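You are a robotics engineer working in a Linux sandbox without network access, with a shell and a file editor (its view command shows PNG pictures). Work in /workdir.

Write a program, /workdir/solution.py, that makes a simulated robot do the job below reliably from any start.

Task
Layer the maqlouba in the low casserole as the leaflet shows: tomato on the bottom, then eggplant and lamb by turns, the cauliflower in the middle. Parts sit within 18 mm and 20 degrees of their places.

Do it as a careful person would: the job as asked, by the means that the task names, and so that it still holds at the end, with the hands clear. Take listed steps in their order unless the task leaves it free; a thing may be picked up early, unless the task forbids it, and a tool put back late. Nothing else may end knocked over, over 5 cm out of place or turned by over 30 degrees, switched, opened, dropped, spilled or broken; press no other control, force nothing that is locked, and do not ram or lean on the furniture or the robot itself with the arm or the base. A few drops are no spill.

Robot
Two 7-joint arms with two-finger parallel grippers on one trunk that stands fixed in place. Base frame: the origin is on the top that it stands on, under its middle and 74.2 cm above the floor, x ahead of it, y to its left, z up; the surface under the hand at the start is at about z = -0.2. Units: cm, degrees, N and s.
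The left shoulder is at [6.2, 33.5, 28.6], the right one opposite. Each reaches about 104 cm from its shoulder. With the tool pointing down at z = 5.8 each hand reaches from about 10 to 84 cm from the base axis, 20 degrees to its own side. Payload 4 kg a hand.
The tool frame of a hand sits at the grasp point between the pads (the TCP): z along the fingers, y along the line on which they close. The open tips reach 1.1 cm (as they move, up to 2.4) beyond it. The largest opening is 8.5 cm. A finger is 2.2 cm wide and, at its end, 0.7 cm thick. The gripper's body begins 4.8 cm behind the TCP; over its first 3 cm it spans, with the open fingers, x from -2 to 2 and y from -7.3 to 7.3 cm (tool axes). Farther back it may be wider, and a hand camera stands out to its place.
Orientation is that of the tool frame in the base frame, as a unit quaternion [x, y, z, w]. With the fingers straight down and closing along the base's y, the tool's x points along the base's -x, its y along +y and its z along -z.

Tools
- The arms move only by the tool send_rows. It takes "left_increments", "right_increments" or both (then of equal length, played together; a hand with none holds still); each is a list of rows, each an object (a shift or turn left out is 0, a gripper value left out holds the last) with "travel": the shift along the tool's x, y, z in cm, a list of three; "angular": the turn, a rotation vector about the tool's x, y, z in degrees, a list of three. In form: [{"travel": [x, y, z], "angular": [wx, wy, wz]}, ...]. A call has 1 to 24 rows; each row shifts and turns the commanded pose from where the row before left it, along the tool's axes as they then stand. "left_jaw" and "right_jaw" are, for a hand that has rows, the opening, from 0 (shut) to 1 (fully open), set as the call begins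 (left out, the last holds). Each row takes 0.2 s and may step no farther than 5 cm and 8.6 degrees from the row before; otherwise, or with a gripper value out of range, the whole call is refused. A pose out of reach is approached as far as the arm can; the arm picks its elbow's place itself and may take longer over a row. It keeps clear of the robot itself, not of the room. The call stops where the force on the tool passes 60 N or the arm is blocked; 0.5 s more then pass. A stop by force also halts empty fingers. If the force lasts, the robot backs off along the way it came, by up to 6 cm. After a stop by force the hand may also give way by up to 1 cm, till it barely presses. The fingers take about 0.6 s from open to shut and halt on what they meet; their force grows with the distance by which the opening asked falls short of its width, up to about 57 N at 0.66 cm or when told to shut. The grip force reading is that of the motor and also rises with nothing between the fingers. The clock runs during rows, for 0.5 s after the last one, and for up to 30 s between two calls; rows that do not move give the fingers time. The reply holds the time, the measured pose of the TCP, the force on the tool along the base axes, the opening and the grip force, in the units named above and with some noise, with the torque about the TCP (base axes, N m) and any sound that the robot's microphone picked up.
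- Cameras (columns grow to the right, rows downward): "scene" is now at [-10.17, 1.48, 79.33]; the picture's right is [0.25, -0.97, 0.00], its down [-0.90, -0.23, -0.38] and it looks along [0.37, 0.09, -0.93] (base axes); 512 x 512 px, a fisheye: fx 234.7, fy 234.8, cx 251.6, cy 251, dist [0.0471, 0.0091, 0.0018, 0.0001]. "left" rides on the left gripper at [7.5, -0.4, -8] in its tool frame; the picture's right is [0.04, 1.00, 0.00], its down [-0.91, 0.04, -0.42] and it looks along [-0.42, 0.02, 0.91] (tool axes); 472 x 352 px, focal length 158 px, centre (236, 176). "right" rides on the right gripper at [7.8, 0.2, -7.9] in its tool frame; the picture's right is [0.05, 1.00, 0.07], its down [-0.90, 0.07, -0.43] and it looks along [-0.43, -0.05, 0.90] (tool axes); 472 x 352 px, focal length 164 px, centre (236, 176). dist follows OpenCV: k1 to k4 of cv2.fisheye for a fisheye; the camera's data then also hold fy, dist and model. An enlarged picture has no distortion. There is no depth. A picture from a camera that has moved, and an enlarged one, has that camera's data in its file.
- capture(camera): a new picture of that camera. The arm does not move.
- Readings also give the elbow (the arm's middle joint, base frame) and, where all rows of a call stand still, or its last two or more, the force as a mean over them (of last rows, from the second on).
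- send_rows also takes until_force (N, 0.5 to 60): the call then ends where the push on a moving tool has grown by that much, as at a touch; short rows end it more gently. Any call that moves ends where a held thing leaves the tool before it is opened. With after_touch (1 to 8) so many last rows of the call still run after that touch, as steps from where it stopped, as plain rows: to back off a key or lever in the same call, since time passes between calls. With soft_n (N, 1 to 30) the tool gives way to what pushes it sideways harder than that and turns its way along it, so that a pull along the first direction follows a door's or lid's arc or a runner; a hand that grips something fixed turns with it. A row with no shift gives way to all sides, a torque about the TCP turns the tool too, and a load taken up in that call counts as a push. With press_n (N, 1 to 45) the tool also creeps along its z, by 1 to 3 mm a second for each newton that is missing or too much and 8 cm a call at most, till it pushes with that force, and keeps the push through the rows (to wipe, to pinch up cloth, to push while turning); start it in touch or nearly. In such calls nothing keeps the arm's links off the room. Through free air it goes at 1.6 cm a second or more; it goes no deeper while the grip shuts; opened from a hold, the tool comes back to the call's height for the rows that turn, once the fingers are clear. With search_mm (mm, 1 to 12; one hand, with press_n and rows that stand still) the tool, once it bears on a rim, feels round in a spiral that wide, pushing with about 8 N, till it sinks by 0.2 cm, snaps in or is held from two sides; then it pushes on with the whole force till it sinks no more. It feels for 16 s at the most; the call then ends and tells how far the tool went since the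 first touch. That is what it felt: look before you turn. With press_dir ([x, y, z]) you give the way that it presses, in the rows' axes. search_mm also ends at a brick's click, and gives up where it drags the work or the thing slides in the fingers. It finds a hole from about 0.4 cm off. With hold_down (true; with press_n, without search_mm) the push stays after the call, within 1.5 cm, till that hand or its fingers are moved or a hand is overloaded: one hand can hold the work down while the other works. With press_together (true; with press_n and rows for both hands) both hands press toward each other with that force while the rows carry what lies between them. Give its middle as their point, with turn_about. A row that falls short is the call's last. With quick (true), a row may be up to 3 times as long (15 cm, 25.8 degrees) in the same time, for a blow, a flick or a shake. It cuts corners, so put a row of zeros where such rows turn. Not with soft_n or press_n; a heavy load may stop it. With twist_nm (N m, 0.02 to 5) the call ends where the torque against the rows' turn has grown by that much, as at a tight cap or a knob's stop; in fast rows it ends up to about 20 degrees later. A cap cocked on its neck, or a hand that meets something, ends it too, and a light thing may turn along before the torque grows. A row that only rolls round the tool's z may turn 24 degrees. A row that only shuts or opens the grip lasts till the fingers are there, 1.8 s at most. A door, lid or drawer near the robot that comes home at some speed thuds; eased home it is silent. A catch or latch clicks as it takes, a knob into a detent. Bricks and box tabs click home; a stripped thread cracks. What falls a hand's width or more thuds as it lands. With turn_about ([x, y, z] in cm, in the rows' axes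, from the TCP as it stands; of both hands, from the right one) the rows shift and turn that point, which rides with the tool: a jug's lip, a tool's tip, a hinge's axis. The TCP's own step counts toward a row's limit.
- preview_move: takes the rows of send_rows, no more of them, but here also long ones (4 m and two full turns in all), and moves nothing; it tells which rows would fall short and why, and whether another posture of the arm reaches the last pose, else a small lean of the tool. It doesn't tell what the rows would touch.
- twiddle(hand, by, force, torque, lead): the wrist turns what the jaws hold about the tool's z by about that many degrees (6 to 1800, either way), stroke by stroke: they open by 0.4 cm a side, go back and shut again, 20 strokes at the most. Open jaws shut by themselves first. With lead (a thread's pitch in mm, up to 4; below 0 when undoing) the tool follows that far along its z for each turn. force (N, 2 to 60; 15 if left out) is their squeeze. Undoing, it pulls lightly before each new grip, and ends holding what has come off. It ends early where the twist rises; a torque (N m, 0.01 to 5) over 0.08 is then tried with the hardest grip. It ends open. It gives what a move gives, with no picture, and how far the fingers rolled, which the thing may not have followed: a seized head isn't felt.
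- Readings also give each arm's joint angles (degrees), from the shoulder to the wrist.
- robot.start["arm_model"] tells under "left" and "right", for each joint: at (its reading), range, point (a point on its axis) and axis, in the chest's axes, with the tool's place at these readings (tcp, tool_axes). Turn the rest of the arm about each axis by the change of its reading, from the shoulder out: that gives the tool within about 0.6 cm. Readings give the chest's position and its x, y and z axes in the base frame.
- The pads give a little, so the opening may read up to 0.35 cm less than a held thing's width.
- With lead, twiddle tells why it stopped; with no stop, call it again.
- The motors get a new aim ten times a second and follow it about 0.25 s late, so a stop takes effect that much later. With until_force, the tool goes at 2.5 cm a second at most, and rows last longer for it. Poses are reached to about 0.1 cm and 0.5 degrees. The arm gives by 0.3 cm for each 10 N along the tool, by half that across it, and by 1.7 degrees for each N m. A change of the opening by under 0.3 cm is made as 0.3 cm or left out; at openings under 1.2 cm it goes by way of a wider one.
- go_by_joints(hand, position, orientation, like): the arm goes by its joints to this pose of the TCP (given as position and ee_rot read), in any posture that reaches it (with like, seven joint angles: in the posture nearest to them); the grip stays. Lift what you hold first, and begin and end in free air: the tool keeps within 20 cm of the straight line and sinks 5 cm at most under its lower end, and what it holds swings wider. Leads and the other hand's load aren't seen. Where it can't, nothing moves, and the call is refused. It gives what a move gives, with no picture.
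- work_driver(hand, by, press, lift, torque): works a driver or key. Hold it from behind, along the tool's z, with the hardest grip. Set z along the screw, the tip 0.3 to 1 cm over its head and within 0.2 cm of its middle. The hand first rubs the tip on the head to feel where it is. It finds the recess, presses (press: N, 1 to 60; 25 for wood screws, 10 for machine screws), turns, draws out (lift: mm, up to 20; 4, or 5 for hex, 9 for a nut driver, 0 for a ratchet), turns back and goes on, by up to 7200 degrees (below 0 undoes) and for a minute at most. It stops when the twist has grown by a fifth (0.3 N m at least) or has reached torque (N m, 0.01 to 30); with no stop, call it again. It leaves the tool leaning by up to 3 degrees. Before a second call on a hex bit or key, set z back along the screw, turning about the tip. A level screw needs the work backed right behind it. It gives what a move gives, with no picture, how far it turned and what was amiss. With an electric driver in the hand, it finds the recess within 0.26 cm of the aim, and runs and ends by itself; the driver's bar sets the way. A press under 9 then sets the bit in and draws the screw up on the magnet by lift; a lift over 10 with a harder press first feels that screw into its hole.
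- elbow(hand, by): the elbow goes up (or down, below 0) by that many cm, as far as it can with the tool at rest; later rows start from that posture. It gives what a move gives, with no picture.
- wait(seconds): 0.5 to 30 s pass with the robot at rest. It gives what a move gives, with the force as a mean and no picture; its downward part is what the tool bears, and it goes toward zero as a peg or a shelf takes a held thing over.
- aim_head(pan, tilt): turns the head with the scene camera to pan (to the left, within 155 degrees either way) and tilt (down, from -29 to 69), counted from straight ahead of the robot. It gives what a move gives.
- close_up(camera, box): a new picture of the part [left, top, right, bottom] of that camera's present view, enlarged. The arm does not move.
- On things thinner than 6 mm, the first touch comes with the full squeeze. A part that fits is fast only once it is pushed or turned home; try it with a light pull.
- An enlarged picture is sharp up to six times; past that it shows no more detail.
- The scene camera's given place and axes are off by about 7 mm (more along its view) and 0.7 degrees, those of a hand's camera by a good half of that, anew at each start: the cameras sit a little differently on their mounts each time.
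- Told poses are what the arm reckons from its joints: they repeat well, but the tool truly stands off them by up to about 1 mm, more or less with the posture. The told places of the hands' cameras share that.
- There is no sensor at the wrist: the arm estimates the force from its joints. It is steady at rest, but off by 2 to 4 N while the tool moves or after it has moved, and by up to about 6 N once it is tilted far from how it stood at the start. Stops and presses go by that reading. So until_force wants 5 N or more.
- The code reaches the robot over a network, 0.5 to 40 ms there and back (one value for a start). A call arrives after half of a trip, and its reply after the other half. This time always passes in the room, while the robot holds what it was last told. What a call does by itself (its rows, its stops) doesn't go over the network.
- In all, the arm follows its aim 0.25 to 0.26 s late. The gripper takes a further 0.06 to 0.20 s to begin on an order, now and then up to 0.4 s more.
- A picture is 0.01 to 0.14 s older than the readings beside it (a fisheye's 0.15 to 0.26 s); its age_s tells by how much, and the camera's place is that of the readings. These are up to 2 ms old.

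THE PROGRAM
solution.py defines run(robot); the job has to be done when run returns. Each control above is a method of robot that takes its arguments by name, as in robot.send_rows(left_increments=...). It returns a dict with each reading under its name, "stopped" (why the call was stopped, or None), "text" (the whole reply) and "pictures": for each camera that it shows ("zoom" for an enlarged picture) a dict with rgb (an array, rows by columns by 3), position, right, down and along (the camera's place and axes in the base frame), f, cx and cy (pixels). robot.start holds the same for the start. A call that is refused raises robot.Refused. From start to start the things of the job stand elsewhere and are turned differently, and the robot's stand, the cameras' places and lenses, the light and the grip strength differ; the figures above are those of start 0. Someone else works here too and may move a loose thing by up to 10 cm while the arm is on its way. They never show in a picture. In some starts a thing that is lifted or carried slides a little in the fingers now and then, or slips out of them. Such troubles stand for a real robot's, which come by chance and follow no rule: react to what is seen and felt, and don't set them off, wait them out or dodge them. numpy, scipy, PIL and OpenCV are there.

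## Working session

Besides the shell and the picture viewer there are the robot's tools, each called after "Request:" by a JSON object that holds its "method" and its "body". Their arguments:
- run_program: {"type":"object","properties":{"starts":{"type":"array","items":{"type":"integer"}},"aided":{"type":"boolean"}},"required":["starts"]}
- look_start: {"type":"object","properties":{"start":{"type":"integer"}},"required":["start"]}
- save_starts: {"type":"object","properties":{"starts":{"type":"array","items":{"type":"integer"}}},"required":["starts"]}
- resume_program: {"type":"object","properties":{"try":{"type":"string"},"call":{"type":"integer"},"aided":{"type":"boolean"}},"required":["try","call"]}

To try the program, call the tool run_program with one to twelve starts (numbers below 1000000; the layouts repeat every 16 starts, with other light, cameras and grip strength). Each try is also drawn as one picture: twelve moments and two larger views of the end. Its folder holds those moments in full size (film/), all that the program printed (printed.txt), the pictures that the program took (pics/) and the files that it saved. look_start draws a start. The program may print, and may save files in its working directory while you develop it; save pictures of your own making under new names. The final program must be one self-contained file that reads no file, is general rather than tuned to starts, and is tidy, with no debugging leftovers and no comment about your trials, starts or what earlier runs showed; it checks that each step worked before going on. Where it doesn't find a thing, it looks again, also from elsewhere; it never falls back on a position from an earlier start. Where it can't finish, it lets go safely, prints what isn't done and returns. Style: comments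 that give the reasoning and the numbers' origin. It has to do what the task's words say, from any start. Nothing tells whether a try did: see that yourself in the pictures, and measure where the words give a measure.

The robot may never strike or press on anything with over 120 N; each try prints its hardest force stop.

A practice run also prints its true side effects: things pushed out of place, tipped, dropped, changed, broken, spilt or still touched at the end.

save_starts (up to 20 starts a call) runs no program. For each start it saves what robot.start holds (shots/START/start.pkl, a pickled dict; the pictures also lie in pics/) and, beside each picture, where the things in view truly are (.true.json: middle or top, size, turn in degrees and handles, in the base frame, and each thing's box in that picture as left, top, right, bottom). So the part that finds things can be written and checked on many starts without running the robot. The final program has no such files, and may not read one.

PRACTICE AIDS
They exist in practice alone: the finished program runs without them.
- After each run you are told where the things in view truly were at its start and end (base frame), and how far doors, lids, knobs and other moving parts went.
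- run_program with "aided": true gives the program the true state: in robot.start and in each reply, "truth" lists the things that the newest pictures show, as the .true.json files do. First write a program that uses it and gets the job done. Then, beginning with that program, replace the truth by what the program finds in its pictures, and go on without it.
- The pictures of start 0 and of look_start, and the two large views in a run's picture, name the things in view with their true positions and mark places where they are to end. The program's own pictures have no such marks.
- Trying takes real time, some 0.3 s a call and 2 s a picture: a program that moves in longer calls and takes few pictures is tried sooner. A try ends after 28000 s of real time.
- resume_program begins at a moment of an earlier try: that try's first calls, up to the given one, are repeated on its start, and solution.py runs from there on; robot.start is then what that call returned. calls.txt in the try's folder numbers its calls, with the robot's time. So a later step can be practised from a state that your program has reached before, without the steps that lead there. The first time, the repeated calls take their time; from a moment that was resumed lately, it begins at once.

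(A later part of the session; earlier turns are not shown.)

```bash
cd /workdir && ls runs | tail -3 && cat runs/015_start3/log.txt | cut -c1-220 | head -150
```

```text
013_start58
014_start5
015_start3
  touched, left 1.02 [-2.2 -0.9  1.8]
calibrate left Pot(rim=array([36.17, -4.29,  7.59]), scale=np.float64(0.9885158088109121), far_handle=np.float64(5.0)) [-0.34 -0.07  0.63  0.26 -0.12  0.26]
   elbow
  touched, left 2.12 [-0.6  0.2  0.9]
calibrate right Pot(rim=array([36.13, -4.28,  7.63]), scale=np.float64(0.9844869256849867), far_handle=np.float64(4.25)) [-0.04  0.05 -0.14  0.02 -0.1   0.18]
stock Leaflet(foot=array([55.31, -8.9 , -0.68]), backward=np.int64(6)) [-40.98  55.4 ] t(30,-31)74 t(38,-25)72 t(35,-39)72 t(16,-18)72 t(47,-29)71 t(45,-41)69 t(24,-53)69 e(18,19)68 e(41,29)68 e(27,32)66 c(30,13)46 e(36,
105s inspect right toma [ 47.36 -28.83   1.33] 2 -> toma [ 47.71 -29.06   0.96] t20 s0.63 ledge err [0.11 0.04 0.16] T0
  grasp c0.35 w5.4 o7.2 lean15 dir-119 held[-0.03 -0.    1.86] j[ -6.  52. -43.]
  near [ 0.01  0.05 -0.  ] s0.47
  jaws 4.82 -> 4.84 F1.0 [0.4 0.2 5.4]
  hand None None w-0.58 F0.1
  jaws 8.50 -> 8.53 F0.1 [-0.6 -0.1 -0.9]
Trying again: the tomato isn't in the fingers.
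127s inspect right toma [ 49.05 -28.83   1.33] 2 -> toma [ 47.25 -29.69   0.78] t0 s0.56 ledge err [ 0.05  0.11 -0.02] T0
  grasp c0.00 w5.4 o7.2 lean0 dir-59 held[-0.    0.    1.72] j[-0. 28. 26.]
  near [-0.14  0.02  0.  ] s0.75
  jaws 4.82 -> 4.93 F3.7 [ 0.1 -0.7  4. ]
  hand d[-0.79 -0.06  1.22] r[  0. -26.  -0.] toma [ 46.54 -30.03  10.2 ] t26 s0.62 ledge err [-0.76 -0.23 -1.2 ] T0 w-0.49 F3.2
  release c1.26 [35.59 -4.09  3.45] lean26 j[ -53.   33. -137.]
   elbow
  hand d[ 0.08  0.02 -0.01] r[0. 1. 0.] toma [36.18 -4.32 10.19] t1 s0.67 ledge err [-0.02  0.18 -1.31] T26 w-0.49 F3.6
  release c0.54 [35.58 -4.06  3.41] lean25 j[ -52.   32. -135.]
  review 2 t0.5/73!  | toma [36.43 -4.56  0.67] t20 s0.73 ledge err [0.03 0.04 0.47] T0
  locate_pot False Pot(rim=array([36.13, -4.28,  7.63]), scale=np.float64(0.9844869256849867), far_handle=np.float64(4.25))
  review 3 t0.4/61  | toma [36.34 -4.59  0.55] t0 s0.61 ledge err [-0.06  0.01  0.35] T0
175s inspect right toma [ 45.11 -40.53   1.33] 2 -> toma [ 44.19 -41.87   0.77] t0 s0.62 ledge err [-0.01  0.03 -0.03] T0
  grasp c0.00 w5.4 o7.2 lean0 dir-10 held[-0.    0.    1.72] j[-0. 25. 92.]
  near [-0.11 -0.07  0.01] s0.54
  jaws 4.82 -> 4.32 F25.6 [ 1.2 -0.7  5.7]
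   STOP stopped in row 2 (right hand): the held thing left the tool; the commanded pose is now the measured one
Trying again: stopped in row 2 (right hand): the held thing left the tool; the commanded pose is now the measured one.
  hand d[-0.59 -0.19  1.37] r[  0. -23.   0.] toma [ 44.13 -42.49  10.04] t24 s0.63 ledge err [-0.27 -0.49 -1.06] T0 w-0.46 F1.5
  release c1.09 [35.92  1.91  3.54] lean23 j[ 61.  24. 121.]
   elbow
  hand d[-0.1   0.03  0.07] r[0. 2. 0.] toma [35.65  2.5   9.96] t2 s0.61 ledge err [-0.15 -0.2  -1.24] T24 w-0.46 F2.3
  release c0.16 [35.87  2.06  3.66] lean22 j[ 55.  23. 114.]
  review 2 t0.5/65 t0.5/65  | toma [35.83  3.01  0.34] t0 s0.65 ledge err [0.13 0.01 0.14] T0
   elbow
225s inspect left toma [ 16.07 -17.93   1.33] 2 -> toma [ 15.67 -17.4   -0.04] t0 s0.76 ledge err [0.07 0.1  0.26] T0
  grasp c0.00 w5.4 o7.2 lean0 dir-99 held[-0.   -0.    1.72] j[-0. 40. 70.]
  near [-0.03  0.02  0.  ] s0.82
  jaws 4.82 -> 4.41 F31.1 [-1.2  1.5 11.1]
   STOP stopped in row 2 (left hand): the held thing left the tool; the commanded pose is now the measured one
Trying again: stopped in row 2 (left hand): the held thing left the tool; the commanded pose is now the measured one.
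  hand None None w-0.61 F0.0
  jaws 8.50 -> 8.53 F0.0 [0.5 0.2 1. ]
Trying again: the tomato isn't in the fingers.
249s inspect left toma [ 15.65 -17.35   1.33] 2 -> toma [ 15.66 -17.26  -0.05] t0 s0.66 ledge err [0.06 0.04 0.25] T0
  grasp c0.00 w5.4 o7.2 lean0 dir-89 held[-0.   -0.    1.72] j[ 0. 40. 80.]
  near [ 0.05  0.06 -0.  ] s0.51
  jaws 4.82 -> 4.87 F2.2 [-0.6  0.8  1.7]
  hand d[-0.83 -0.01  1.29] r[  0. -27.   0.] toma [ 14.84 -17.27  10.13] t27 s0.71 ledge err [-0.66 -0.07 -1.07] T0 w-0.58 F2.0
  release c0.73 [41.69 -7.3   3.52] lean27 j[ 52.  31. 112.]
   elbow
  hand d[0.16 0.07 0.15] r[ 0. -0.  0.] toma [42.52 -7.31 10.02] t0 s0.67 ledge err [-0.08 -0.01 -1.28] T27 w-0.58 F1.9
  release c0.19 [41.47 -7.25  3.58] lean27 j[ 53.  31. 113.]
  review 2 t0.4/71 t0.5/83 t0.3/71  | toma [42.61 -7.19  0.32] t0 s0.71 ledge err [0.01 0.01 0.12] T0
294s inspect right toma [ 37.76 -25.08   1.33] 2 -> toma [ 37.25 -25.85   0.83] t0 s0.65 ledge err [-0.05  0.05  0.03] T0
  grasp c0.00 w5.4 o7.2 lean0 dir10 held[-0.   -0.    1.72] j[-1. 16. 86.]
  near [-0.08 -0.08  0.01] s0.62
  jaws 4.82 -> 4.93 F3.6 [ 1.  -0.4  3.2]
  hand d[-0.5  -0.11  0.84] r[  0. -18.   0.] toma [ 37.23 -26.35  10.58] t18 s0.69 ledge err [-0.07 -0.55 -0.92] T0 w-0.49 F3.6
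  release c0.76 [41.73 -0.73  3.05] lean18 j[41. 10. 61.]
  hand d[-0.31  0.02  0.56] r[  0. -28.   0.] toma [41.74 -0.54  9.91] t28 s0.69 ledge err [-0.26 -0.24 -1.59] T18 w-0.49 F3.6
  release c1.98 [31.41 -2.06  3.24] lean45 j[ 40.  64. 156.]
   elbow
  hand d[ 0.18 -0.   -0.23] r[ 0. -4.  0.] toma [29.99 -1.32 10.65] t4 s0.69 ledge err [-0.41  0.08 -1.25] T45 w-0.49 F3.6
  release c1.63 [31.51 -2.12  2.85] lean49 j[ 41.  67. 157.]
  review 2 t0.4/62 t0.5/69 t0.3/65 t0.4/71  | toma [30.28 -1.02  0.42] t9 s0.71 ledge err [0.08 0.08 0.22] T0
   elbow
344s inspect right toma [ 34.51 -38.89   1.33] 2 -> toma [ 33.6  -39.81   0.81] t0 s0.74 err [0.   0.09 0.01] T0
  grasp c0.06 w5.4 o7.2 lean8 dir-50 held[0.03 0.   1.86] j[-16.  21.  32.]
  near [-0.11 -0.01  0.  ] s0.69
  jaws 4.82 -> 4.93 F3.4 [-0.5  0.   0.6]
  hand d[-0.51 -0.23  0.85] r[  0. -15.   0.] toma [ 32.98 -40.03  10.51] t15 s0.54 err [-0.52 -0.23 -0.79] T0 w-0.49 F2.9
  release c0.66 [ 36.86 -10.99   3.22] lean8 j[20. 19. 78.]
  hand d[-0.22  0.08  0.43] r[ -0. -15.  -0.] toma [ 36.71 -11.27   9.93] t15 s0.51 err [-0.19 -0.57 -1.27] T15 w-0.49 F3.5
  release c0.65 [41.24 -0.56  3.63] lean23 j[ -60.   21. -111.]
   elbow
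  hand d[-0.27 -0.16  0.3 ] r[-0.  3. -0.] toma [41.66 -0.26  9.58] t3 s0.45 err [-0.24  0.14 -1.82] T30 w-0.49 F3.3
  release c0.12 [41.65 -0.77  4.03] lean19 j[-52.  14. -84.]
  review 2 t0.5/63 t0.4/73 t0.3/55 t0.4/61 t0.7/74  | toma [42.47 -0.68  0.34] t13 s0.74 err [ 0.07 -0.18  0.14] T0
   elbow
392s inspect right toma [ 23.73 -53.42   1.33] 2 -> toma [ 23.59 -53.79  -0.06] t10 s0.61 err [-0.11  0.11  0.24] T0
  grasp c2.37 w5.4 o7.2 lean29 dir-54 held[ 0.73 -0.    1.9 ] j[-59.  31.  -4.]
  near [-0.19 -0.06 -0.  ] s0.35
  jaws 4.82 -> 5.13 F0.0 [-0.2 -0.7  0.4]
   STOP stopped in row 1 (right hand): the held thing left the tool; the commanded pose is now the measured one
Trying again: stopped in row 1 (right hand): the held thing left the tool; the commanded pose is now the measured one.
  hand d[-0.76 -0.31  1.19] r[  0. -15.  -0.] toma [ 22.62 -54.11  10.42] t8 s0.37 err [-0.78 -0.41 -0.48] T0 w-0.46 F2.6
  release c0.88 [31.66 -7.8   3.31] lean22 j[ 5. 56. -8.]
  hand d[-0.06 -0.02 -0.01] r[ 0. -0. -0.] toma [30.4  -8.14 10.33] t0 s0.34 err [-0.8  -0.14 -0.57] T9 w-0.46 F2.6
  release c0.08 [31.7  -7.79  3.28] lean22 j[ 5. 56. -8.]
  review 2 t0.4/67 t0.4/69 t0.3/59 t0.4/61 t0.7/64 t1.0/68  | toma [31.45 -7.82  0.24] t0 s0.68 err [-0.05  0.08  0.04] T0
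435s inspect right toma [ 29.58 -31.51   0.85] 2 -> toma [ 29.37 -31.55   0.79] t0 s0.68 err [-0.03  0.05 -0.01] T0
  grasp c0.25 w5.4 o7.2 lean15 dir-91 held[0.05 0.   1.99] j[ 2. 29. -2.]
  near [-0.05  0.13 -0.  ] s0.03
Trying again: the tomato isn't where it was.
461s inspect left toma [ 29.37 -31.55   0.79] 3 -> None
473s inspect right toma [ 34.65 -35.78   1.05] 2 -> toma [ 34.75 -35.85   0.76] t0 s0.75 err [ 0.05  0.05 -0.04] T0
  grasp c0.06 w5.4 o7.2 lean8 dir-120 held[ 0.03 -0.    1.86] j[  7.  24. -15.]
  near [-0.08  0.09  0.  ] s0.73
  jaws 4.82 -> 4.93 F2.9 [ 1.  -2.1  2.5]
  hand d[-0.62 -0.14  1.05] r[  0. -18.   0.] toma [ 34.18 -35.36  10.33] t18 s0.57 err [-0.52  0.44 -1.07] T0 w-0.49 F3.5
  release c0.85 [ 36.77 -11.06   3.43] lean11 j[31. 19. 96.]
   elbow
  hand d[ 0.3  -0.14 -0.04] r[ 0. -2.  0.] toma [ 36.47 -10.83  10.26] t2 s0.52 err [-0.13 -0.33 -1.14] T18 w-0.49 F3.8
  release c0.27 [ 36.94 -11.46   3.33] lean13 j[ 40.  19. 108.]
  review 2 t0.4/59 t0.4/70 t0.3/66 t0.4/67 t0.7/64 t1.0/70 t0.5/66  | toma [ 36.68 -10.65   0.31] t0 s0.66 err [-0.12  0.05  0.11] T0
513s inspect right eggp [18.32 19.27  1.33] 2 -> eggp [18.3  19.82  1.17] t0 s0.64 ledge err [0.   0.02 0.07] T0
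  grasp c0.61 w5.8 o7.6 lean15 dir-149 held[0.01 0.   1.71] j[  25.   29. -108.]
  near [ 0.11 -0.06 -0.  ] s0.76
  jaws 5.54 -> 5.71 F5.6 [-0.5 -1.7  1.3]
  hand d[-0.17 -0.08  0.35] r[ 0. -1. -0.] eggp [18.24 20.08 11.19] t1 s0.71 ledge err [ 0.04  0.18 -0.11] T0 w-0.16 F4.8
  release c1.14 [32.61  0.75  4.36] lean4 j[  8.  31. -98.]
  hand d[ 0.14 -0.02 -0.09] r[-0.  0.  0.] eggp [32.6   0.94 11.17] t10 s0.66 ledge err [ 0.1   0.14 -0.13] T11 w-0.16 F4.6
  release c0.71 [32.52  0.84  4.28] lean4 j[  8.  31. -97.]
   elbow
  review 2 t0.4/60 t0.4/43 t0.3/57 t0.3/35 t0.6/66 t1.0/61 t0.5/64 e0.1/65  | eggp [32.45  1.02  1.62] t0 s0.65 ledge err [0.05 0.12 0.02] T0
561s inspect left eggp [40.8  29.43  1.33] 2 -> eggp [40.42 30.15  1.19] t0 s0.79 ledge err [0.02 0.05 0.09] T0
  grasp c0.00 w5.8 o7.6 lean0 dir-89 held[-0.    0.    1.43] j[-0. 20.  6.]
  near [-0.01  0.01 -0.  ] s0.87
  jaws 5.54 -> 5.68 F4.5 [ 0.8 -0.2  2.3]
  hand d[-0.18 -0.01  0.16] r[-0. -1. -0.] eggp [40.25 30.16 11.54] t1 s0.70 ledge err [-0.15  0.06 -0.06] T0 w-0.16 F5.0
  release c1.06 [42.72 -3.8   3.42] lean1 j[ 1. 42. 50.]
   elbow
  hand d[-0.06  0.01 -0.07] r[-0. -1. -0.] eggp [42.49 -3.82 11.61] t1 s0.68 ledge err [-0.21  0.08 -0.19] T1 w-0.16 F4.8
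  release c0.49 [42.76 -3.78  3.35] lean1 j[ 2. 41. 51.]
  review 2 t0.4/68 t0.5/47 t0.4/43 t0.3/39 t0.6/40 t1.1/75 t0.5/75 e0.2/69 e0.3/68  | eggp [42.78 -3.86  1.83] t0 s0.68 ledge err [-0.02  0.04  0.23] T0
613s inspect right eggp [ 45.49 -17.8    1.33] 3 -> None
624s inspect right eggp [26.6  31.82  1.33] 2 -> eggp [26.53 32.87 -0.1 ] t0 s0.72 ledge err [ 0.13 -0.13 -0.  ] T0
  grasp None
Trying again: no grasp of the eggplant has room.
637s inspect left eggp [26.53 32.87 -0.1 ] 2 -> eggp [26.48 32.98  0.05] t0 s0.79 ledge err [ 0.08 -0.02  0.15] T0
  grasp c0.61 w5.8 o7.6 lean23 dir-130 held[0.33 0.   1.71] j[19. 30. -7.]
  near [ 0.07  0.03 -0.  ] s0.77
  jaws 5.54 -> 5.68 F5.8 [-3.3 -1.2  2.6]
  hand d[-0.18 -0.07  0.41] r[ 0. -1. -0.] eggp [26.28 33.24 11.12] t1 s0.62 ledge err [-0.12  0.24 -0.08] T0 w-0.16 F5.9
  release c1.75 [33.88 -9.72  3.84] lean22 j[-31.  46.  60.]
   elbow
  hand d[-0.27  0.17 -0.09] r[-0. -0.  0.] eggp [ 33.27 -10.35  11.31] t0 s0.67 ledge err [-0.23 -0.15 -0.09] T0 w-0.16 F5.6
  release c0.77 [33.93 -9.45  3.66] lean22 j[-31.  46.  60.]
   elbow
  review 2 t0.4/69 t0.4/44 t0.3/45 t0.3/37 t0.6/34 t1.0/41 t0.5/41 e0.2/68 e0.3/70 e0.4/70  | eggp [33.64 -9.89  1.69] t0 s0.70 ledge err [0.04 0.01 0.09] T0
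680s inspect left lamb [47.76 30.75  0.78] 2 -> lamb [47.74 30.71  0.78] t0 s0.55 ledge err [-0.06  0.01  0.08] T0
  grasp c0.06 w3.8 o5.6 lean8 dir-76 held[-0.    0.    1.59] j[ 9. 16. 28.]
  near [-0.04  0.12  0.  ] s0.48
  jaws 3.34 -> 3.68 F14.5 [ 0.4 -0.8  0.7]
   STOP stopped in row 5 (left hand): the held thing left the tool; the commanded pose is now the measured one
Trying again: stopped in row 5 (left hand): the held thing left the tool; the commanded pose is now the measured one.
```

```bash
cd /workdir && cat src/a_head.py src/b_arm.py
```

```text
"""Layer the maqlouba in the low casserole, in the order and pattern of the leaflet.

The head camera finds the casserole, the leaflet and the food. Each hand camera is then
calibrated on the casserole's rim. Piece by piece, a hand looks from two sides, fits the piece's
shape, picks the grasp with most room, grips softly, checks how the piece sits in the fingers
and where the casserole stands, lays the piece down and looks whether it lies in its place.

Lengths are in cm, angles in degrees and forces in N, in the base frame unless stated otherwise.
"""
from contextlib import suppress
from dataclasses import dataclass, field, replace
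from functools import lru_cache
from itertools import product

import cv2
import numpy as np
from scipy import ndimage
from scipy.optimize import least_squares
from scipy.spatial.transform import Rotation

# --------------------------------------------------------------------------------------------
# The things. Casserole and food share one scale, which is measured on the rim; these are their
# sizes at scale 1.
# --------------------------------------------------------------------------------------------
RIM_RADIUS = 12.75
RIM_WIDTH = 0.58
POT_HEIGHT = 8.43
POT_DEPTH = 8.05
HANDLE_REACH = 15.9        # from the casserole's axis
HANDLE_HALF_WIDTH = 4.2
SIZES = {'tomato': (5.51, 5.51, 1.23), 'eggplant': (5.93, 5.93, 1.54),
         'lamb': (4.88, 3.90, 3.19), 'cauliflower': (4.32, 4.32, 3.33)}
# A slice's side as (height, radius), in shares of its thickness and its diameter.
SLICE_PROFILES = {'tomato': ((-0.5, 0.47), (0, 0.5), (0.38, 0.495)),
                  'eggplant': ((-0.5, 0.47), (0, 0.495), (0.5, 0.482))}
# A lamb chunk is the hull of balls at these points, fitted to its outlines from all sides. Its
# lumps tell which face it lies on.
LAMB_BALL_RADIUS = 0.64
LAMB_BALLS = ((-1.78, -0.62, -0.75), (-1.32, -1.08, -1.07), (-1.56, -1.03, 0.66),
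              (-1.70, 0.95, -1.06), (-1.76, 0.71, -1.02), (-1.54, 1.26, 0.53), (-1.17, 1.15, 0.98),
              (1.57, -0.97, -0.20), (1.19, -1.15, -1.02), (1.32, -1.17, 0.67), (0.78, -1.15, 0.83),
              (1.80, 0.94, -0.43), (1.29, 1.28, -1.01), (1.30, 1.07, 0.97))
# The turns that put it on each of its six faces, the right one first.
LAMB_RESTS = ((0, 0, 0), (-80, 0, 0), (90, 0, 0), (180, 0, 0), (0, 90, 0), (0, -90, 0))
BOARD_THICKNESS = 1.25
LEAFLET_WIDTH, LEAFLET_LENGTH = 42.0, 29.7      # an A3 sheet
LEAFLET_LEAN, LEAFLET_DEPTH = 27.0, 19.3        # it leans back on a stand of this depth

# The leaflet's steps 2 to 6: the kind, its distance from the middle as a share of the rim's
# radius, and its bearings from the far handle, as measured in the drawing "from above".
STEPS = (('tomato', 0.0, (0,)),
         ('tomato', 0.546, (30, 90, 150, 210, 270, 330)),
         ('eggplant', 0.513, (0, 120, 240)),
         ('lamb', 0.476, (60, 180, 300)),
         ('cauliflower', 0.0, (0,)))

UP = np.array([0.0, 0.0, 1.0])
FINGERS_DOWN = np.diag([1.0, -1.0, -1.0])       # tool axes with the camera toward +x


class Setback(Exception):
    """A step didn't work; the job can go on after another look."""


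class NoPath(Setback):
    """A pose can't be reached from here; the arm hasn't moved."""


# --------------------------------------------------------------------------------------------
# Geometry
# --------------------------------------------------------------------------------------------
def norm(v):
    return np.linalg.norm(v, axis=-1)


def unit(v):
    return v / (norm(v)[..., None] + 1e-12)


def dot(a, b):
    return np.sum(a * b, axis=-1)


def wrap(angle, period=360.0):
    return (angle + period / 2) % period - period / 2


def heading(angle):
    """Level unit vectors with the given bearings."""
    angle = np.radians(angle)
    return np.stack([np.cos(angle), np.sin(angle), np.zeros_like(angle)], axis=-1)


def bearing(v):
    return np.degrees(np.arctan2(v[..., 1], v[..., 0]))


def angle_between(a, b):
    return np.degrees(np.arctan2(norm(np.cross(a, b)), dot(a, b)))


def angle_about(axis, a, b):
    """The signed angle from a to b, both at right angles to the axis."""
    return np.degrees(np.arctan2(dot(axis, np.cross(a, b)), dot(a, b)))


def turn(vector):
    """Rotation matrices from rotation vectors."""
    vector = np.array(vector, float)
    matrices = Rotation.from_rotvec(vector.reshape(-1, 3), degrees=True).as_matrix()
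    return matrices.reshape(vector.shape + (3,))


def turn_vector(matrix):
    return Rotation.from_matrix(matrix).as_rotvec(degrees=True)


def turn_about(axis, angle):
    return turn(np.asarray(angle, float)[..., None] * axis)


def swing(a, b):
    """The shortest rotation vector that takes direction a to direction b."""
    return unit(np.cross(a, b)) * angle_between(a, b)[..., None]


def grid(*ranges):
    """Every combination of the given values, as one flat array for each range."""
    return [values.ravel() for values in np.meshgrid(*ranges, indexing='ij')]


def around(span, step):
    return np.arange(-round(span / step), round(span / step) + 1) * step


def circle(centre, radius, count=36):
    return (np.asarray(centre)[..., None, :]
            + np.asarray(radius)[..., None, None] * heading(np.linspace(0, 360, count + 1)))


def polyline(corners, count):
    return np.concatenate([np.linspace(a, b, count, endpoint=False)
                           for a, b in zip(corners, corners[1:])] + [corners[-1:]])


def level_distance(a, b):
    return norm((a - b)[..., :2])


def at_height(point, height):
    return point * [1, 1, 0] + np.asarray(height)[..., None] * UP


@dataclass
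class View:
    """A picture with its camera; the columns of `axes` are right, down and along."""
    rgb: np.ndarray
    position: np.ndarray
    axes: np.ndarray
    focal: float
    centre: np.ndarray
    fisheye: np.ndarray = None

    @classmethod
    def of(cls, picture):
        axes = np.column_stack([picture[name] for name in ('right', 'down', 'along')])
        return cls(np.asarray(picture['rgb']), np.array(picture['position'], float), axes,
                   picture['f'], np.array([picture['cx'], picture['cy']]) - 0.5,
                   picture['dist'] if picture.get('model') == 'fisheye' else None)

    def corrected(self, error):
        """The same view with the camera shifted (error[:3]) and turned (error[3:]) in its axes."""
        return replace(self, position=self.position + self.axes @ error[:3],
                       axes=self.axes @ turn(error[3:]))

    def project(self, points):
        local = (points - self.position) @ self.axes
        if self.fisheye is None:
            return self.centre + self.focal * local[..., :2] / np.maximum(local[..., 2:], 0.1)
        angle = np.arctan2(norm(local[..., :2]), local[..., 2])
        angle = angle * np.polyval([*self.fisheye[::-1], 1.0], angle ** 2)
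        return self.centre + self.focal * unit(local[..., :2]) * angle[..., None]

    def on_level(self, pixels, height):
        """Where the rays through pixels of an undistorted picture meet a level plane."""
        rays = (pixels - self.centre) / self.focal @ self.axes[:, :2].T + self.axes[:, 2]
        return self.position + rays * (height - self.position[2]) / rays[..., 2:]

    def shows(self, points):
        pixels = self.project(points)
        return np.all((pixels >= 1) & (pixels <= np.array(self.rgb.shape[1::-1]) - 2), axis=-1)

    def sample(self, image, points):
        """The image's values where a two-dimensional array of points appears."""
        return cv2.remap(image, self.project(points).astype(np.float32), None, cv2.INTER_LINEAR,
                         borderMode=cv2.BORDER_REPLICATE)

    def box_round(self, points):
        size = np.array(self.rgb.shape[1::-1])
        pixels = self.project(points)
        low = np.clip(pixels.min(axis=0), 0, size - 40)
        high = np.clip(pixels.max(axis=0), low + 40, size)
        return [int(value) for value in (*low, *high)]


# --------------------------------------------------------------------------------------------
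# The arms
# --------------------------------------------------------------------------------------------
FULL_OPENING = 8.5
PAD_HALF_WIDTH = 1.1
TOUCH_FORCE = 6.0       # just over the 2 to 4 N by which the force estimate errs in motion


def tip_reach(opening):
    """How far the fingertips stand beyond the TCP: they swing on 5.7 cm links, from 1.1 cm when
    open to 2.4 cm when shut."""
    return np.sqrt(5.7 ** 2 - (opening / 2 - 0.6) ** 2) - 3.28


class Arm:
    """One arm with its gripper and camera. A pose is a position and a matrix of tool axes."""

    def __init__(self, robot, side):
        self.robot, self.side = robot, side
        start = robot.start
        model = start['arm_model'][side]
        joints = np.array(model['point']) + start['chest position']
        self.shoulder = np.array([*joints[0, :2], joints[1, 2]])
        self.upper_arm = norm(joints[3] - joints[1])
        self.forearm = norm(joints[5] - joints[3])
        self.hand = norm(np.array(model['tcp']) - model['point'][5])
        # The arms are mirror images: joints 1, 3, 5 and 7 count in opposite senses.
        self.sense = np.sign(model['axis'][0][2])
        self.readings = start
        self.position, self.axes = self.measured_pose()     # the commanded pose
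        # The camera in the tool frame, and the error of that mounting once it is known.
        view = View.of(start['pictures'][side])
        self.mount = replace(view, position=(view.position - self.position) @ self.axes,
                             axes=self.axes.T @ view.axes)
        self.camera_error = np.zeros(6)
        self.held = None        # the piece between the fingers, in the tool frame
        self.held_width = 0.0

    def read(self, name):
        return np.array(self.readings[f'{self.side}_{name}'], float)

    @property
    def opening(self):
        return float(self.read('gripper_width'))

    def measured_pose(self):
        return self.read('position'), Rotation.from_quat(self.read('ee_rot')).as_matrix()

    def posture(self, position, axes):
        """Wrist, elbow and the angles of joints 5 to 7 with the elbow straight above the line
        from shoulder to wrist, which is near what the arm picks itself."""
        along = axes[..., 2]
        wrist = position - self.hand * along
        span = norm(wrist - self.shoulder)[..., None]
        toward = (wrist - self.shoulder) / span
        hinge = unit(np.cross(UP, toward))
        ahead = (self.upper_arm ** 2 + span ** 2 - self.forearm ** 2) / (2 * span)
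        rise = np.sqrt(np.maximum(self.upper_arm ** 2 - ahead ** 2, 0))
        elbow = self.shoulder + ahead * toward + rise * np.cross(toward, hinge)
        forearm = unit(wrist - elbow)
        wrist_hinge = unit(np.cross(forearm, along))
        return (wrist, elbow, angle_about(forearm, hinge, wrist_hinge),
                angle_between(forearm, along), angle_about(along, -axes[..., 1], wrist_hinge))

    def to_polar(self, position, axes, roll_near=None):
        """A pose as the wrist's distance and bearing from the shoulder's axis, the TCP's height,
        and the tool's lean (two numbers) and roll as seen along that bearing. Straight lines in
        these numbers go round the arm's own foot and keep joint 7 away from its stop."""
        offset = position - self.hand * axes[:, 2] - self.shoulder
        local = turn_about(UP, -bearing(offset)) @ axes
        lean = swing(-UP, local[:, 2])
        if roll_near is None:
            roll_near = self.posture(position, axes)[4]
        roll = roll_near + wrap(bearing(turn(-lean) @ local[:, 0]) - roll_near)
        return np.array([norm(offset[:2]), bearing(offset), position[2], *lean[:2], roll])

    def from_polar(self, polar):
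        distance, direction, height, lean_x, lean_y, roll = np.moveaxis(polar, -1, 0)
        lean = turn(np.stack([lean_x, lean_y, np.zeros_like(roll)], axis=-1))
        axes = turn_about(UP, direction) @ lean @ turn_about(UP, roll) @ FINGERS_DOWN
        position = (self.shoulder + distance[..., None] * heading(direction)
                    + self.hand * axes[..., 2])
        position[..., 2] = height
        return position, axes

    def polar(self):
        return self.to_polar(self.position, self.axes, self.sense * self.read('joint angles')[6])

    def rows(self, poses):
        position, axes = self.position, self.axes
        rows = []
        for next_position, next_axes in poses:
            rows.append({'travel': ((next_position - position) @ axes).tolist(),
                         'angular': turn_vector(axes.T @ next_axes).tolist()})
            position, axes = next_position, next_axes
        return rows

    def can_follow(self, poses):
        reply = self.robot.preview_move(**{f'{self.side}_increments': self.rows(poses)})
        return 'fall short' not in reply['text']

    def follow(self, poses, opening=None, **options):
        """Go through the poses, one a row; return why the arm stopped early, or None."""
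        if opening is not None:
            options[f'{self.side}_jaw'] = float(np.clip(opening / FULL_OPENING, 0, 1))
        for first in range(0, len(poses), 24):
            part = poses[first:first + 24]
            self.readings = self.robot.send_rows(
                **{f'{self.side}_increments': self.rows(part)}, **options)
            position, axes = self.measured_pose()
            stopped = self.readings['stopped']
            if not stopped and norm(position - part[-1][0]) > 1.0:
                stopped = 'the arm fell short'
            self.position, self.axes = (position, axes) if stopped else part[-1]
            if stopped:
                return stopped
        return None

    def line(self, position, axes=None, step=2.0):
        """Poses along a straight line from the commanded pose, at most `step` and 6 degrees
        apart."""
        shift = position - self.position
        twist = np.zeros(3) if axes is None else turn_vector(self.axes.T @ axes)
        count = int(max(norm(shift) / step, norm(twist) / 6.0)) + 1
        return [(self.position + share * shift, self.axes @ turn(share * twist))
                for share in np.arange(1, count + 1) / count]

    def curve(self, corners, step=3.0):
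        """Poses through corners in polar form, at most `step` and 7 degrees apart. The first and
        last rows are short, so that a held piece isn't jerked and pictures after it are sharp."""
        dense = np.concatenate([np.linspace(a, b, 60) for a, b in zip(corners, corners[1:])])
        position, axes = self.from_polar(dense)
        twist = norm(turn_vector(np.swapaxes(axes[:-1], 1, 2) @ axes[1:]))
        rows = np.cumsum([0, *np.maximum(norm(np.diff(position, axis=0)) / step, twist / 7.0)])
        lengths = np.array([0.3, 0.6, *[1.0] * max(int(rows[-1]), 0), 0.6, 0.3, 0.1, 0.0])
        marks = np.cumsum(lengths) / lengths.sum() * rows[-1]
        polar = np.column_stack([np.interp(marks, rows, column) for column in dense.T])
        return list(zip(*self.from_polar(polar)))

    def go(self, poses, opening=None):
        stopped = self.follow(poses, opening)
        if stopped:
            raise Setback(stopped)

    def feel_way_to(self, position):
        """Go slowly until something is touched; return how far is left to go. Rows of 0.2 cm
        let the force overshoot by only a few newtons."""
        stopped = self.follow(self.line(position, step=0.2), until_force=TOUCH_FORCE)
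        return norm(position - self.position) if stopped else 0.0

    def set_jaws(self, opening):
        self.follow([(self.position, self.axes)], opening)

    def raise_elbow(self):
        """The elbow drifts sideways over many moves; poses are planned with it on top."""
        if norm(self.read('elbow') - self.posture(self.position, self.axes)[1]) > 8:
            self.readings = self.robot.elbow(hand=self.side, by=20)

    def told_view(self, points=None):
        """A picture, enlarged on the points if any are given, with the camera as it is told."""
        if points is None:
            return View.of(self.robot.capture(camera=self.side)['pictures'][self.side])
        box = self.mount.box_round((points - self.position) @ self.axes)
        return View.of(self.robot.close_up(camera=self.side, box=box)['pictures']['zoom'])

    def view(self, points=None):
        return self.told_view(points).corrected(self.camera_error)
```

```bash
cd /workdir && cat src/c_world.py
```

```text
# --------------------------------------------------------------------------------------------
# What is known of the table, and how much room a pose has on it
# --------------------------------------------------------------------------------------------
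BLOCKED = 100.0         # costs from here on mean that a pose can't be used


@dataclass(eq=False)
class Piece:
    """A piece of food. Its axes run along its length, its width and its thickness."""
    kind: str
    scale: float
    centre: np.ndarray
    axes: np.ndarray = field(default_factory=lambda: np.eye(3))
    measured: bool = False      # whether its pose comes from close views
    score: float = 1.0          # how well its outline was seen
    tone: np.ndarray = None     # its brightness and colour
    ledge: np.ndarray = None    # the way from its middle to a board's edge, if one is near

    @property
    def size(self):
        return self.scale * np.array(SIZES[self.kind])

    @property
    def tilt(self):
        return angle_between(self.axes[:, 2], UP)

    def extent(self, directions):
        """How far it reaches from its middle along level or upright directions, or nearly so."""
        along = np.abs(directions @ self.axes) * self.size / 2
        return norm(along[..., :2]) + along[..., 2]

    def moved(self, shift, axes):
        return replace(self, centre=shift + axes @ self.centre, axes=axes @ self.axes)

    def distance(self, points):
        local = np.abs((points - self.centre) @ self.axes)
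        half = self.size / 2
        if self.kind != 'lamb':
            sideways = norm(local[..., :2]) - half[0]
        elif self.measured:
            sideways = np.max(local[..., :2] - half[:2], axis=-1)
        else:
            sideways = norm(local[..., :2]) - 1.1 * half[0]     # its turn isn't known
        return prism_distance(sideways, local[..., 2] - half[2])


@dataclass
class Pot:
    rim: np.ndarray         # the middle of the rim
    scale: float
    far_handle: float       # its bearing

    @property
    def table(self):
        return self.rim[2] - POT_HEIGHT * self.scale

    @property
    def floor(self):
        return self.rim - POT_DEPTH * self.scale * UP

    def holds(self, point):
        return level_distance(point, self.rim) < RIM_RADIUS * self.scale

    def places(self):
        """The pieces as they are to lie, each with the number of its step."""
        places = []
        for step, (kind, share, bearings) in enumerate(STEPS):
            height = SIZES[kind][2] / 2 + (kind != 'tomato') * SIZES['tomato'][2]
            for outward in self.far_handle + np.array(bearings, float):
                offset = self.scale * (share * RIM_RADIUS * heading(outward) + height * UP)
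                places.append((step, Piece(kind, self.scale, self.floor + offset,
                                           turn_about(UP, outward - 90), measured=True)))
        return places

    def distance(self, points, solid=True):
        local = np.abs((points - self.rim) @ turn_about(UP, self.far_handle)) / self.scale
        over = (points[..., 2] - self.rim[2]) / self.scale
        outside = norm(local[..., :2]) - RIM_RADIUS
        wall = outside if solid else np.maximum(outside, -outside - RIM_WIDTH)
        handle = np.maximum(local[..., 0] - HANDLE_REACH, local[..., 1] - HANDLE_HALF_WIDTH)
        # The handles lie within 2.5 cm under the rim.
        handle = prism_distance(np.maximum(handle, -outside), np.maximum(over, -over - 2.5))
        return self.scale * np.minimum(prism_distance(wall, over), handle)


@dataclass
class Leaflet:
    foot: np.ndarray        # the middle of its lower edge
    backward: float         # the bearing in which it leans

    def local(self, points):
        """Coordinates backward, to the left and upward from the foot."""
        return (points - self.foot) @ turn_about(UP, self.backward)

    def on_sheet(self, right, up):
        lean = np.radians(LEAFLET_LEAN)
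        local = np.stack([up * np.sin(lean), -right, up * np.cos(lean)], axis=-1)
        return self.foot + local @ turn_about(UP, self.backward).T

    def distance(self, points):
        back, left, up = np.moveaxis(self.local(points), -1, 0)
        lean = np.radians(LEAFLET_LEAN)
        wedge = np.maximum.reduce([up * np.sin(lean) - back * np.cos(lean), back - LEAFLET_DEPTH,
                                   up - LEAFLET_LENGTH * np.cos(lean)])
        return prism_distance(wedge, np.abs(left) - LEAFLET_WIDTH / 2)


def prism_distance(a, b):
    """The signed distance from a solid, given those along two directions at right angles."""
    return np.hypot(np.maximum(a, 0), np.maximum(b, 0)) + np.minimum(np.maximum(a, b), 0)


def tightness(value, least, ample):
    """A cost that is 0 for an ample value, 1 for the least acceptable one, and blocks beyond."""
    shortfall = np.maximum((ample - value) / (ample - least), 0)
    return shortfall ** 2 * np.where(shortfall > 1, BLOCKED, 1)


def hand_balls(arm, opening):
    """The hand as balls (x, y, z, radius) in the tool frame, measured on pictures of it."""
    half, tip = opening / 2, tip_reach(opening)
    pad = [(x, half + y, tip - back, 0) for x in (-1.1, 0, 1.1) for y in (0, 0.7)
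           for back in (0, 1.2, 2.5)]
    backing = [(x, half + 1.3, tip - back, 0) for x in (-0.7, 0.7) for back in (0.6, 1.6, 2.8)]
    knuckle = [(x, half + 0.9, tip - 4.5, 0.8) for x in (-0.7, 0.7)]
    link = [ball for x in (-0.4, 0.4)
            for ball in np.linspace((x, half + 2.4, tip - 5.0, 0.7), (x, 6.1, -8.2, 0.7), 5)]
    body = [(0, 2, -6.8, 2), (0, 2, -8.6, 2.2), (2.7, 2.7, -10, 0), (-5.3, 1.6, -8.4, 0),
            (-5.3, 1.6, -12, 0), (6.3, 3, -15, 1.7)]
    side = np.array([*pad, *backing, *knuckle, *link, *body])
    wrist = [(0, 0, -z, 4.2) for z in (13, 17, 21, 25)] + [(0, 0, -arm.hand, 5.5)]
    camera = [(*(arm.mount.position - 1.7 * arm.mount.axes[:, 2]), 2.1)]
    return np.vstack([side, side * [1, -1, 1, 1], wrist, camera])


def segment_distance(points, a, b):
    share = np.clip(dot(points - a, b - a) / dot(b - a, b - a), 0, 1)
    return norm(points - a - share[..., None] * (b - a))


class World:
    """The things on the table as last seen, and the choice of poses and paths among them."""

    def __init__(self, arms, pot, leaflet):
        self.arms, self.pot, self.leaflet = arms, pot, leaflet
        self.outside = []       # pieces outside the casserole, sure and unsure ones
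        self.inside = []        # pieces in the casserole, in their places or not
        self.clearings = []     # flat, free spots from which pieces were taken
        self.failed = []        # (arm, position, axes) of poses at which something went wrong
        # Walls aren't looked for. The leaflet stands square to the table, and the stretch to its
        # left and right in which things have been seen is taken as free.
        self.free = [0.0, 0.0]
        for arm in arms:
            self.note_free(arm.shoulder, 8.0)

    def note_free(self, point, radius=0.0):
        left = self.leaflet.local(point)[1]
        self.free = [min(self.free[0], left - radius), max(self.free[1], left + radius)]

    def depth_in_free(self, points):
        back, left, _ = np.moveaxis(self.leaflet.local(points), -1, 0)
        return np.minimum.reduce([left - self.free[0], self.free[1] - left,
                                  LEAFLET_DEPTH - 5 - back])

    def other(self, arm):
        return self.arms[1 - self.arms.index(arm)]

    def travel_height(self, arm):
        """The TCP's least height on the way: what hangs under it clears the rim by 2 cm."""
        return self.pot.rim[2] + (3.5 if arm.held is None else 5.5)

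    def frame_distance(self, points):
        """From the robot's fixed parts: the mast with its foot and plate, and the arms' columns."""
        from_mast, height = norm(points[..., :2]), points[..., 2]
        parts = [from_mast - 2.5, prism_distance(from_mast - 4.8, height - 10),
                 prism_distance(from_mast - 7.0, np.abs(height - 13) - 3)]
        parts += [segment_distance(points, at_height(arm.shoulder, 0), arm.shoulder)
                  - np.interp(height, (15, 24), (4.8, 7)) for arm in self.arms]
        return np.minimum.reduce(parts)

    def sight_clearance(self, point, cameras):
        """How far the lines of sight to a point pass from the big things that could hide it."""
        lines = point + np.linspace(0.03, 0.8, 25)[:, None] * (cameras - point)[..., None, :]
        return np.minimum.reduce([self.frame_distance(lines), self.leaflet.distance(lines),
                                  self.pot.distance(lines, solid=False)]).min(axis=-1)

    @staticmethod
    def strain(arm, position, axes):
        """The cost of poses for the joints. The elbow's range lets the wrist be 24.3 to 73.5 cm
        from the shoulder; near a stop or with a straight wrist the elbow would swing out."""
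        wrist, _, twist, bend, roll = arm.posture(position, axes)
        span = norm(wrist - arm.shoulder)
        return (tightness(span, 26.5, 31) + tightness(span, 72.5, 67)
                + tightness(level_distance(wrist, arm.shoulder), 14, 20)
                + tightness(np.abs(twist), 100, 60) + tightness(bend, 113, 100)
                + 0.5 * tightness(bend, 5, 15) + tightness(np.abs(roll), 160, 95))

    def cost(self, arm, position, axes, opening, held=None, target=None, passing=False):
        """The cost of each of many poses. The fingers may carry `held` (given in the tool frame);
        `target` is no obstacle. A hand that is only passing stays out of the casserole and
        farther from things."""
        total = self.strain(arm, position, axes)
        usable = passing | (total < BLOCKED)
        position, axes = position[usable], axes[usable]
        balls = hand_balls(arm, opening)
        if held is not None:
            edge = heading(np.arange(0.0, 360, 45)) * (held.size - held.size[2]) / 2
            balls = np.vstack([balls, np.column_stack(
                [held.centre + edge @ held.axes.T, np.full(8, held.size[2] / 2)])])
        points = position[:, None] + balls[:, :3] @ np.swapaxes(axes, 1, 2)
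        wrist, elbow = arm.posture(position, axes)[:2]
        forearm = np.stack([wrist + share * (elbow - wrist) for share in (0.25, 0.5)], axis=1)
        points = np.concatenate([points, forearm], axis=1)
        radii = np.append(balls[:, 3], [4.5, 4.5])
        # Only fingertips at work may go lower than the boards' tops.
        at_work = np.append(balls[:, 2] > -2.0, [False, False]) & (not passing)
        height = points[..., 2] - self.pot.table

        def gap(distances):
            return np.min(distances - radii, axis=1)

        other = self.other(arm)
        joints = [other.position, *other.posture(other.position, other.axes)[:2], other.shoulder]
        robot = [segment_distance(points, a, b) - radius
                 for a, b, radius in zip(joints, joints[1:], (10, 7, 7))]
        extra = 1.0 if passing else 0.0
        cost = (tightness(gap(self.pot.distance(points, passing)), 0.3 + extra, 1.3 + 2 * extra)
                + 2 * tightness(gap(self.leaflet.distance(points)), 1.2, 4.0)
                + tightness(gap(np.minimum.reduce([*robot, self.frame_distance(points)])), 1.5, 4.5)
                + tightness(gap(height + np.where(at_work, 1.0, -BOARD_THICKNESS)), 0.8, 1.1))
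        for piece in self.outside + self.inside:
            near = norm(position - piece.centre) < 20
            if piece is not target and near.any() and (piece.measured or piece.score > SURE_SPOT):
                least, ample = (-0.15, 0.6) if piece.measured else (-0.5, 1.3)
                cost[near] += tightness(gap(piece.distance(points[near])),
                                        least + extra, ample + extra)
        # A wall may stand a hand's width beyond the outermost piece, and a sill or shelf may
        # jut from it, so the wrist should rather not lean out.
        room = gap(self.depth_in_free(points) + np.interp(height, (12, 18), (5, 1)))
        total[usable] += cost + (np.minimum(room, 0) / 2.5) ** 2
        return total

    def distrust(self, arm, position, axes):
        """A cost for poses like those that failed, so that the next try is a different one."""
        cost = np.zeros(len(position))
        for failed_arm, failed_position, failed_axes in self.failed:
            if failed_arm is arm:
                alike = dot(axes[:, :, 1], failed_axes[:, 1])
                cost += ((level_distance(position, failed_position) < 3)
                         * (2 * alike ** 4 + 0.5 * np.maximum(alike, 0)))
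        return cost

    def route(self, arm, position, axes):
        """The cheapest of some paths to a pose: direct, or higher, nearer or farther round."""
        start, goal = arm.polar(), arm.to_polar(position, axes)
        paths = [[start, goal]]
        for inward, height in zip(*grid((0, 7, 15, -7), (0, 16, 22, 33))):
            bends = np.array([0.9 * start + 0.1 * goal, 0.1 * start + 0.9 * goal])
            bends[:, 0] -= inward
            bends[:, 2] = max(height, start[2], goal[2])
            paths.append([start, *bends, goal])
        passable = []
        for corners in paths:
            poses = arm.curve(corners)
            costs = self.cost(arm, *map(np.array, zip(*poses)),
                              FULL_OPENING if arm.held is None else arm.opening, arm.held,
                              passing=True)
            worse = costs.max() - max(costs[0], costs[-1])
            if worse < 0.2 and costs.max() < BLOCKED:
                return poses
            if worse < BLOCKED / 3:
                passable.append((costs.sum() + 0.05 * len(poses), poses))
        if not passable:
            raise NoPath('no path is free')
        return min(passable, key=lambda path: path[0])[1]

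    def viewpoints(self, arm, point, height, unlike=()):
        """A few poses, best first, that put the camera about `height` over a point and a little
        beside it, far from the camera places `unlike`."""
        level = bearing(point - arm.shoulder)
        roll, lean, offset, side = grid(around(120, 30), (-45, -30, -15, 0, 15, 30),
                                        (6, 9, 13), np.arange(0, 360, 30))
        axes = (turn_about(heading(level + 90), lean) @ turn_about(UP, level + roll)
                @ FINGERS_DOWN)
        camera = point + height * UP + offset[:, None] * heading(level + side)
        position = camera - axes @ arm.mount.position
        # The fingertips come into the picture 35 degrees from the tool's z, and the picture ends
        # 22 degrees on the other side; the point needs some 12 degrees of room round it.
        sight = np.einsum('ni,nij->nj', point - camera, axes)
        toward_fingers = np.degrees(np.arctan2(-sight[:, 0], sight[:, 2]))
        sideways = np.degrees(np.arctan2(np.abs(sight[:, 1]), sight[:, 2]))
        cost = (tightness(toward_fingers, 25, 16) + tightness(toward_fingers, -8, 6)
                + tightness(sideways, 38, 25))
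        for earlier in unlike:
            cost += tightness(norm(camera - earlier), 0.35 * height, 0.75 * height)
        keep = cost < BLOCKED
        cost = (0.5 * cost + (lean / 60) ** 2 + (offset / 30) ** 2)[keep]
        position, axes = position[keep], axes[keep]
        cost += (self.cost(arm, position, axes, FULL_OPENING, passing=True)
                 + np.minimum(self.sight_clearance(point, camera[keep]) - 2.5, 0) ** 2 / 2
                 + np.abs(arm.posture(position, axes)[4] - arm.polar()[5]) / 300
                 + self.distrust(arm, position, axes))
        return [(position[i], axes[i]) for i in np.argsort(cost)[:6] if cost[i] < BLOCKED]

    def over_pot(self, arm, roll, distance, setoff):
        """A pose, `distance` from the rim's middle, from which the whole rim is seen."""
        level = bearing(self.pot.rim - arm.shoulder)
        lean = around(45, 5.0)
        axes = (turn_about(heading(level + 90), lean) @ turn_about(UP, level + roll)
                @ FINGERS_DOWN)
        position = self.pot.rim - distance * axes[..., 2] - setoff * axes[..., 0]
        cost = self.cost(arm, position, axes, FULL_OPENING, passing=True) + (lean / 40) ** 2
        return position[np.argmin(cost)], axes[np.argmin(cost)]

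    def resting_pose(self, arm):
        """A roomy pose that leaves the casserole and the table's middle to the other arm."""
        distance, direction, roll = grid((24, 30), around(70, 10), (-45, 0, 45))
        level = np.zeros_like(roll)
        position, axes = arm.from_polar(
            np.column_stack([distance, direction, level + 20, level, level, roll]))
        from_middle = segment_distance(at_height(position, 0), at_height(self.pot.rim, 0),
                                       at_height(self.other(arm).shoulder, 0))
        cost = (self.cost(arm, position, axes, FULL_OPENING, passing=True)
                + (np.minimum(from_middle - 38, 0) / 10) ** 2
                + (np.abs(direction) + np.abs(roll)) / 500)
        return position[np.argmin(cost)], axes[np.argmin(cost)]
```

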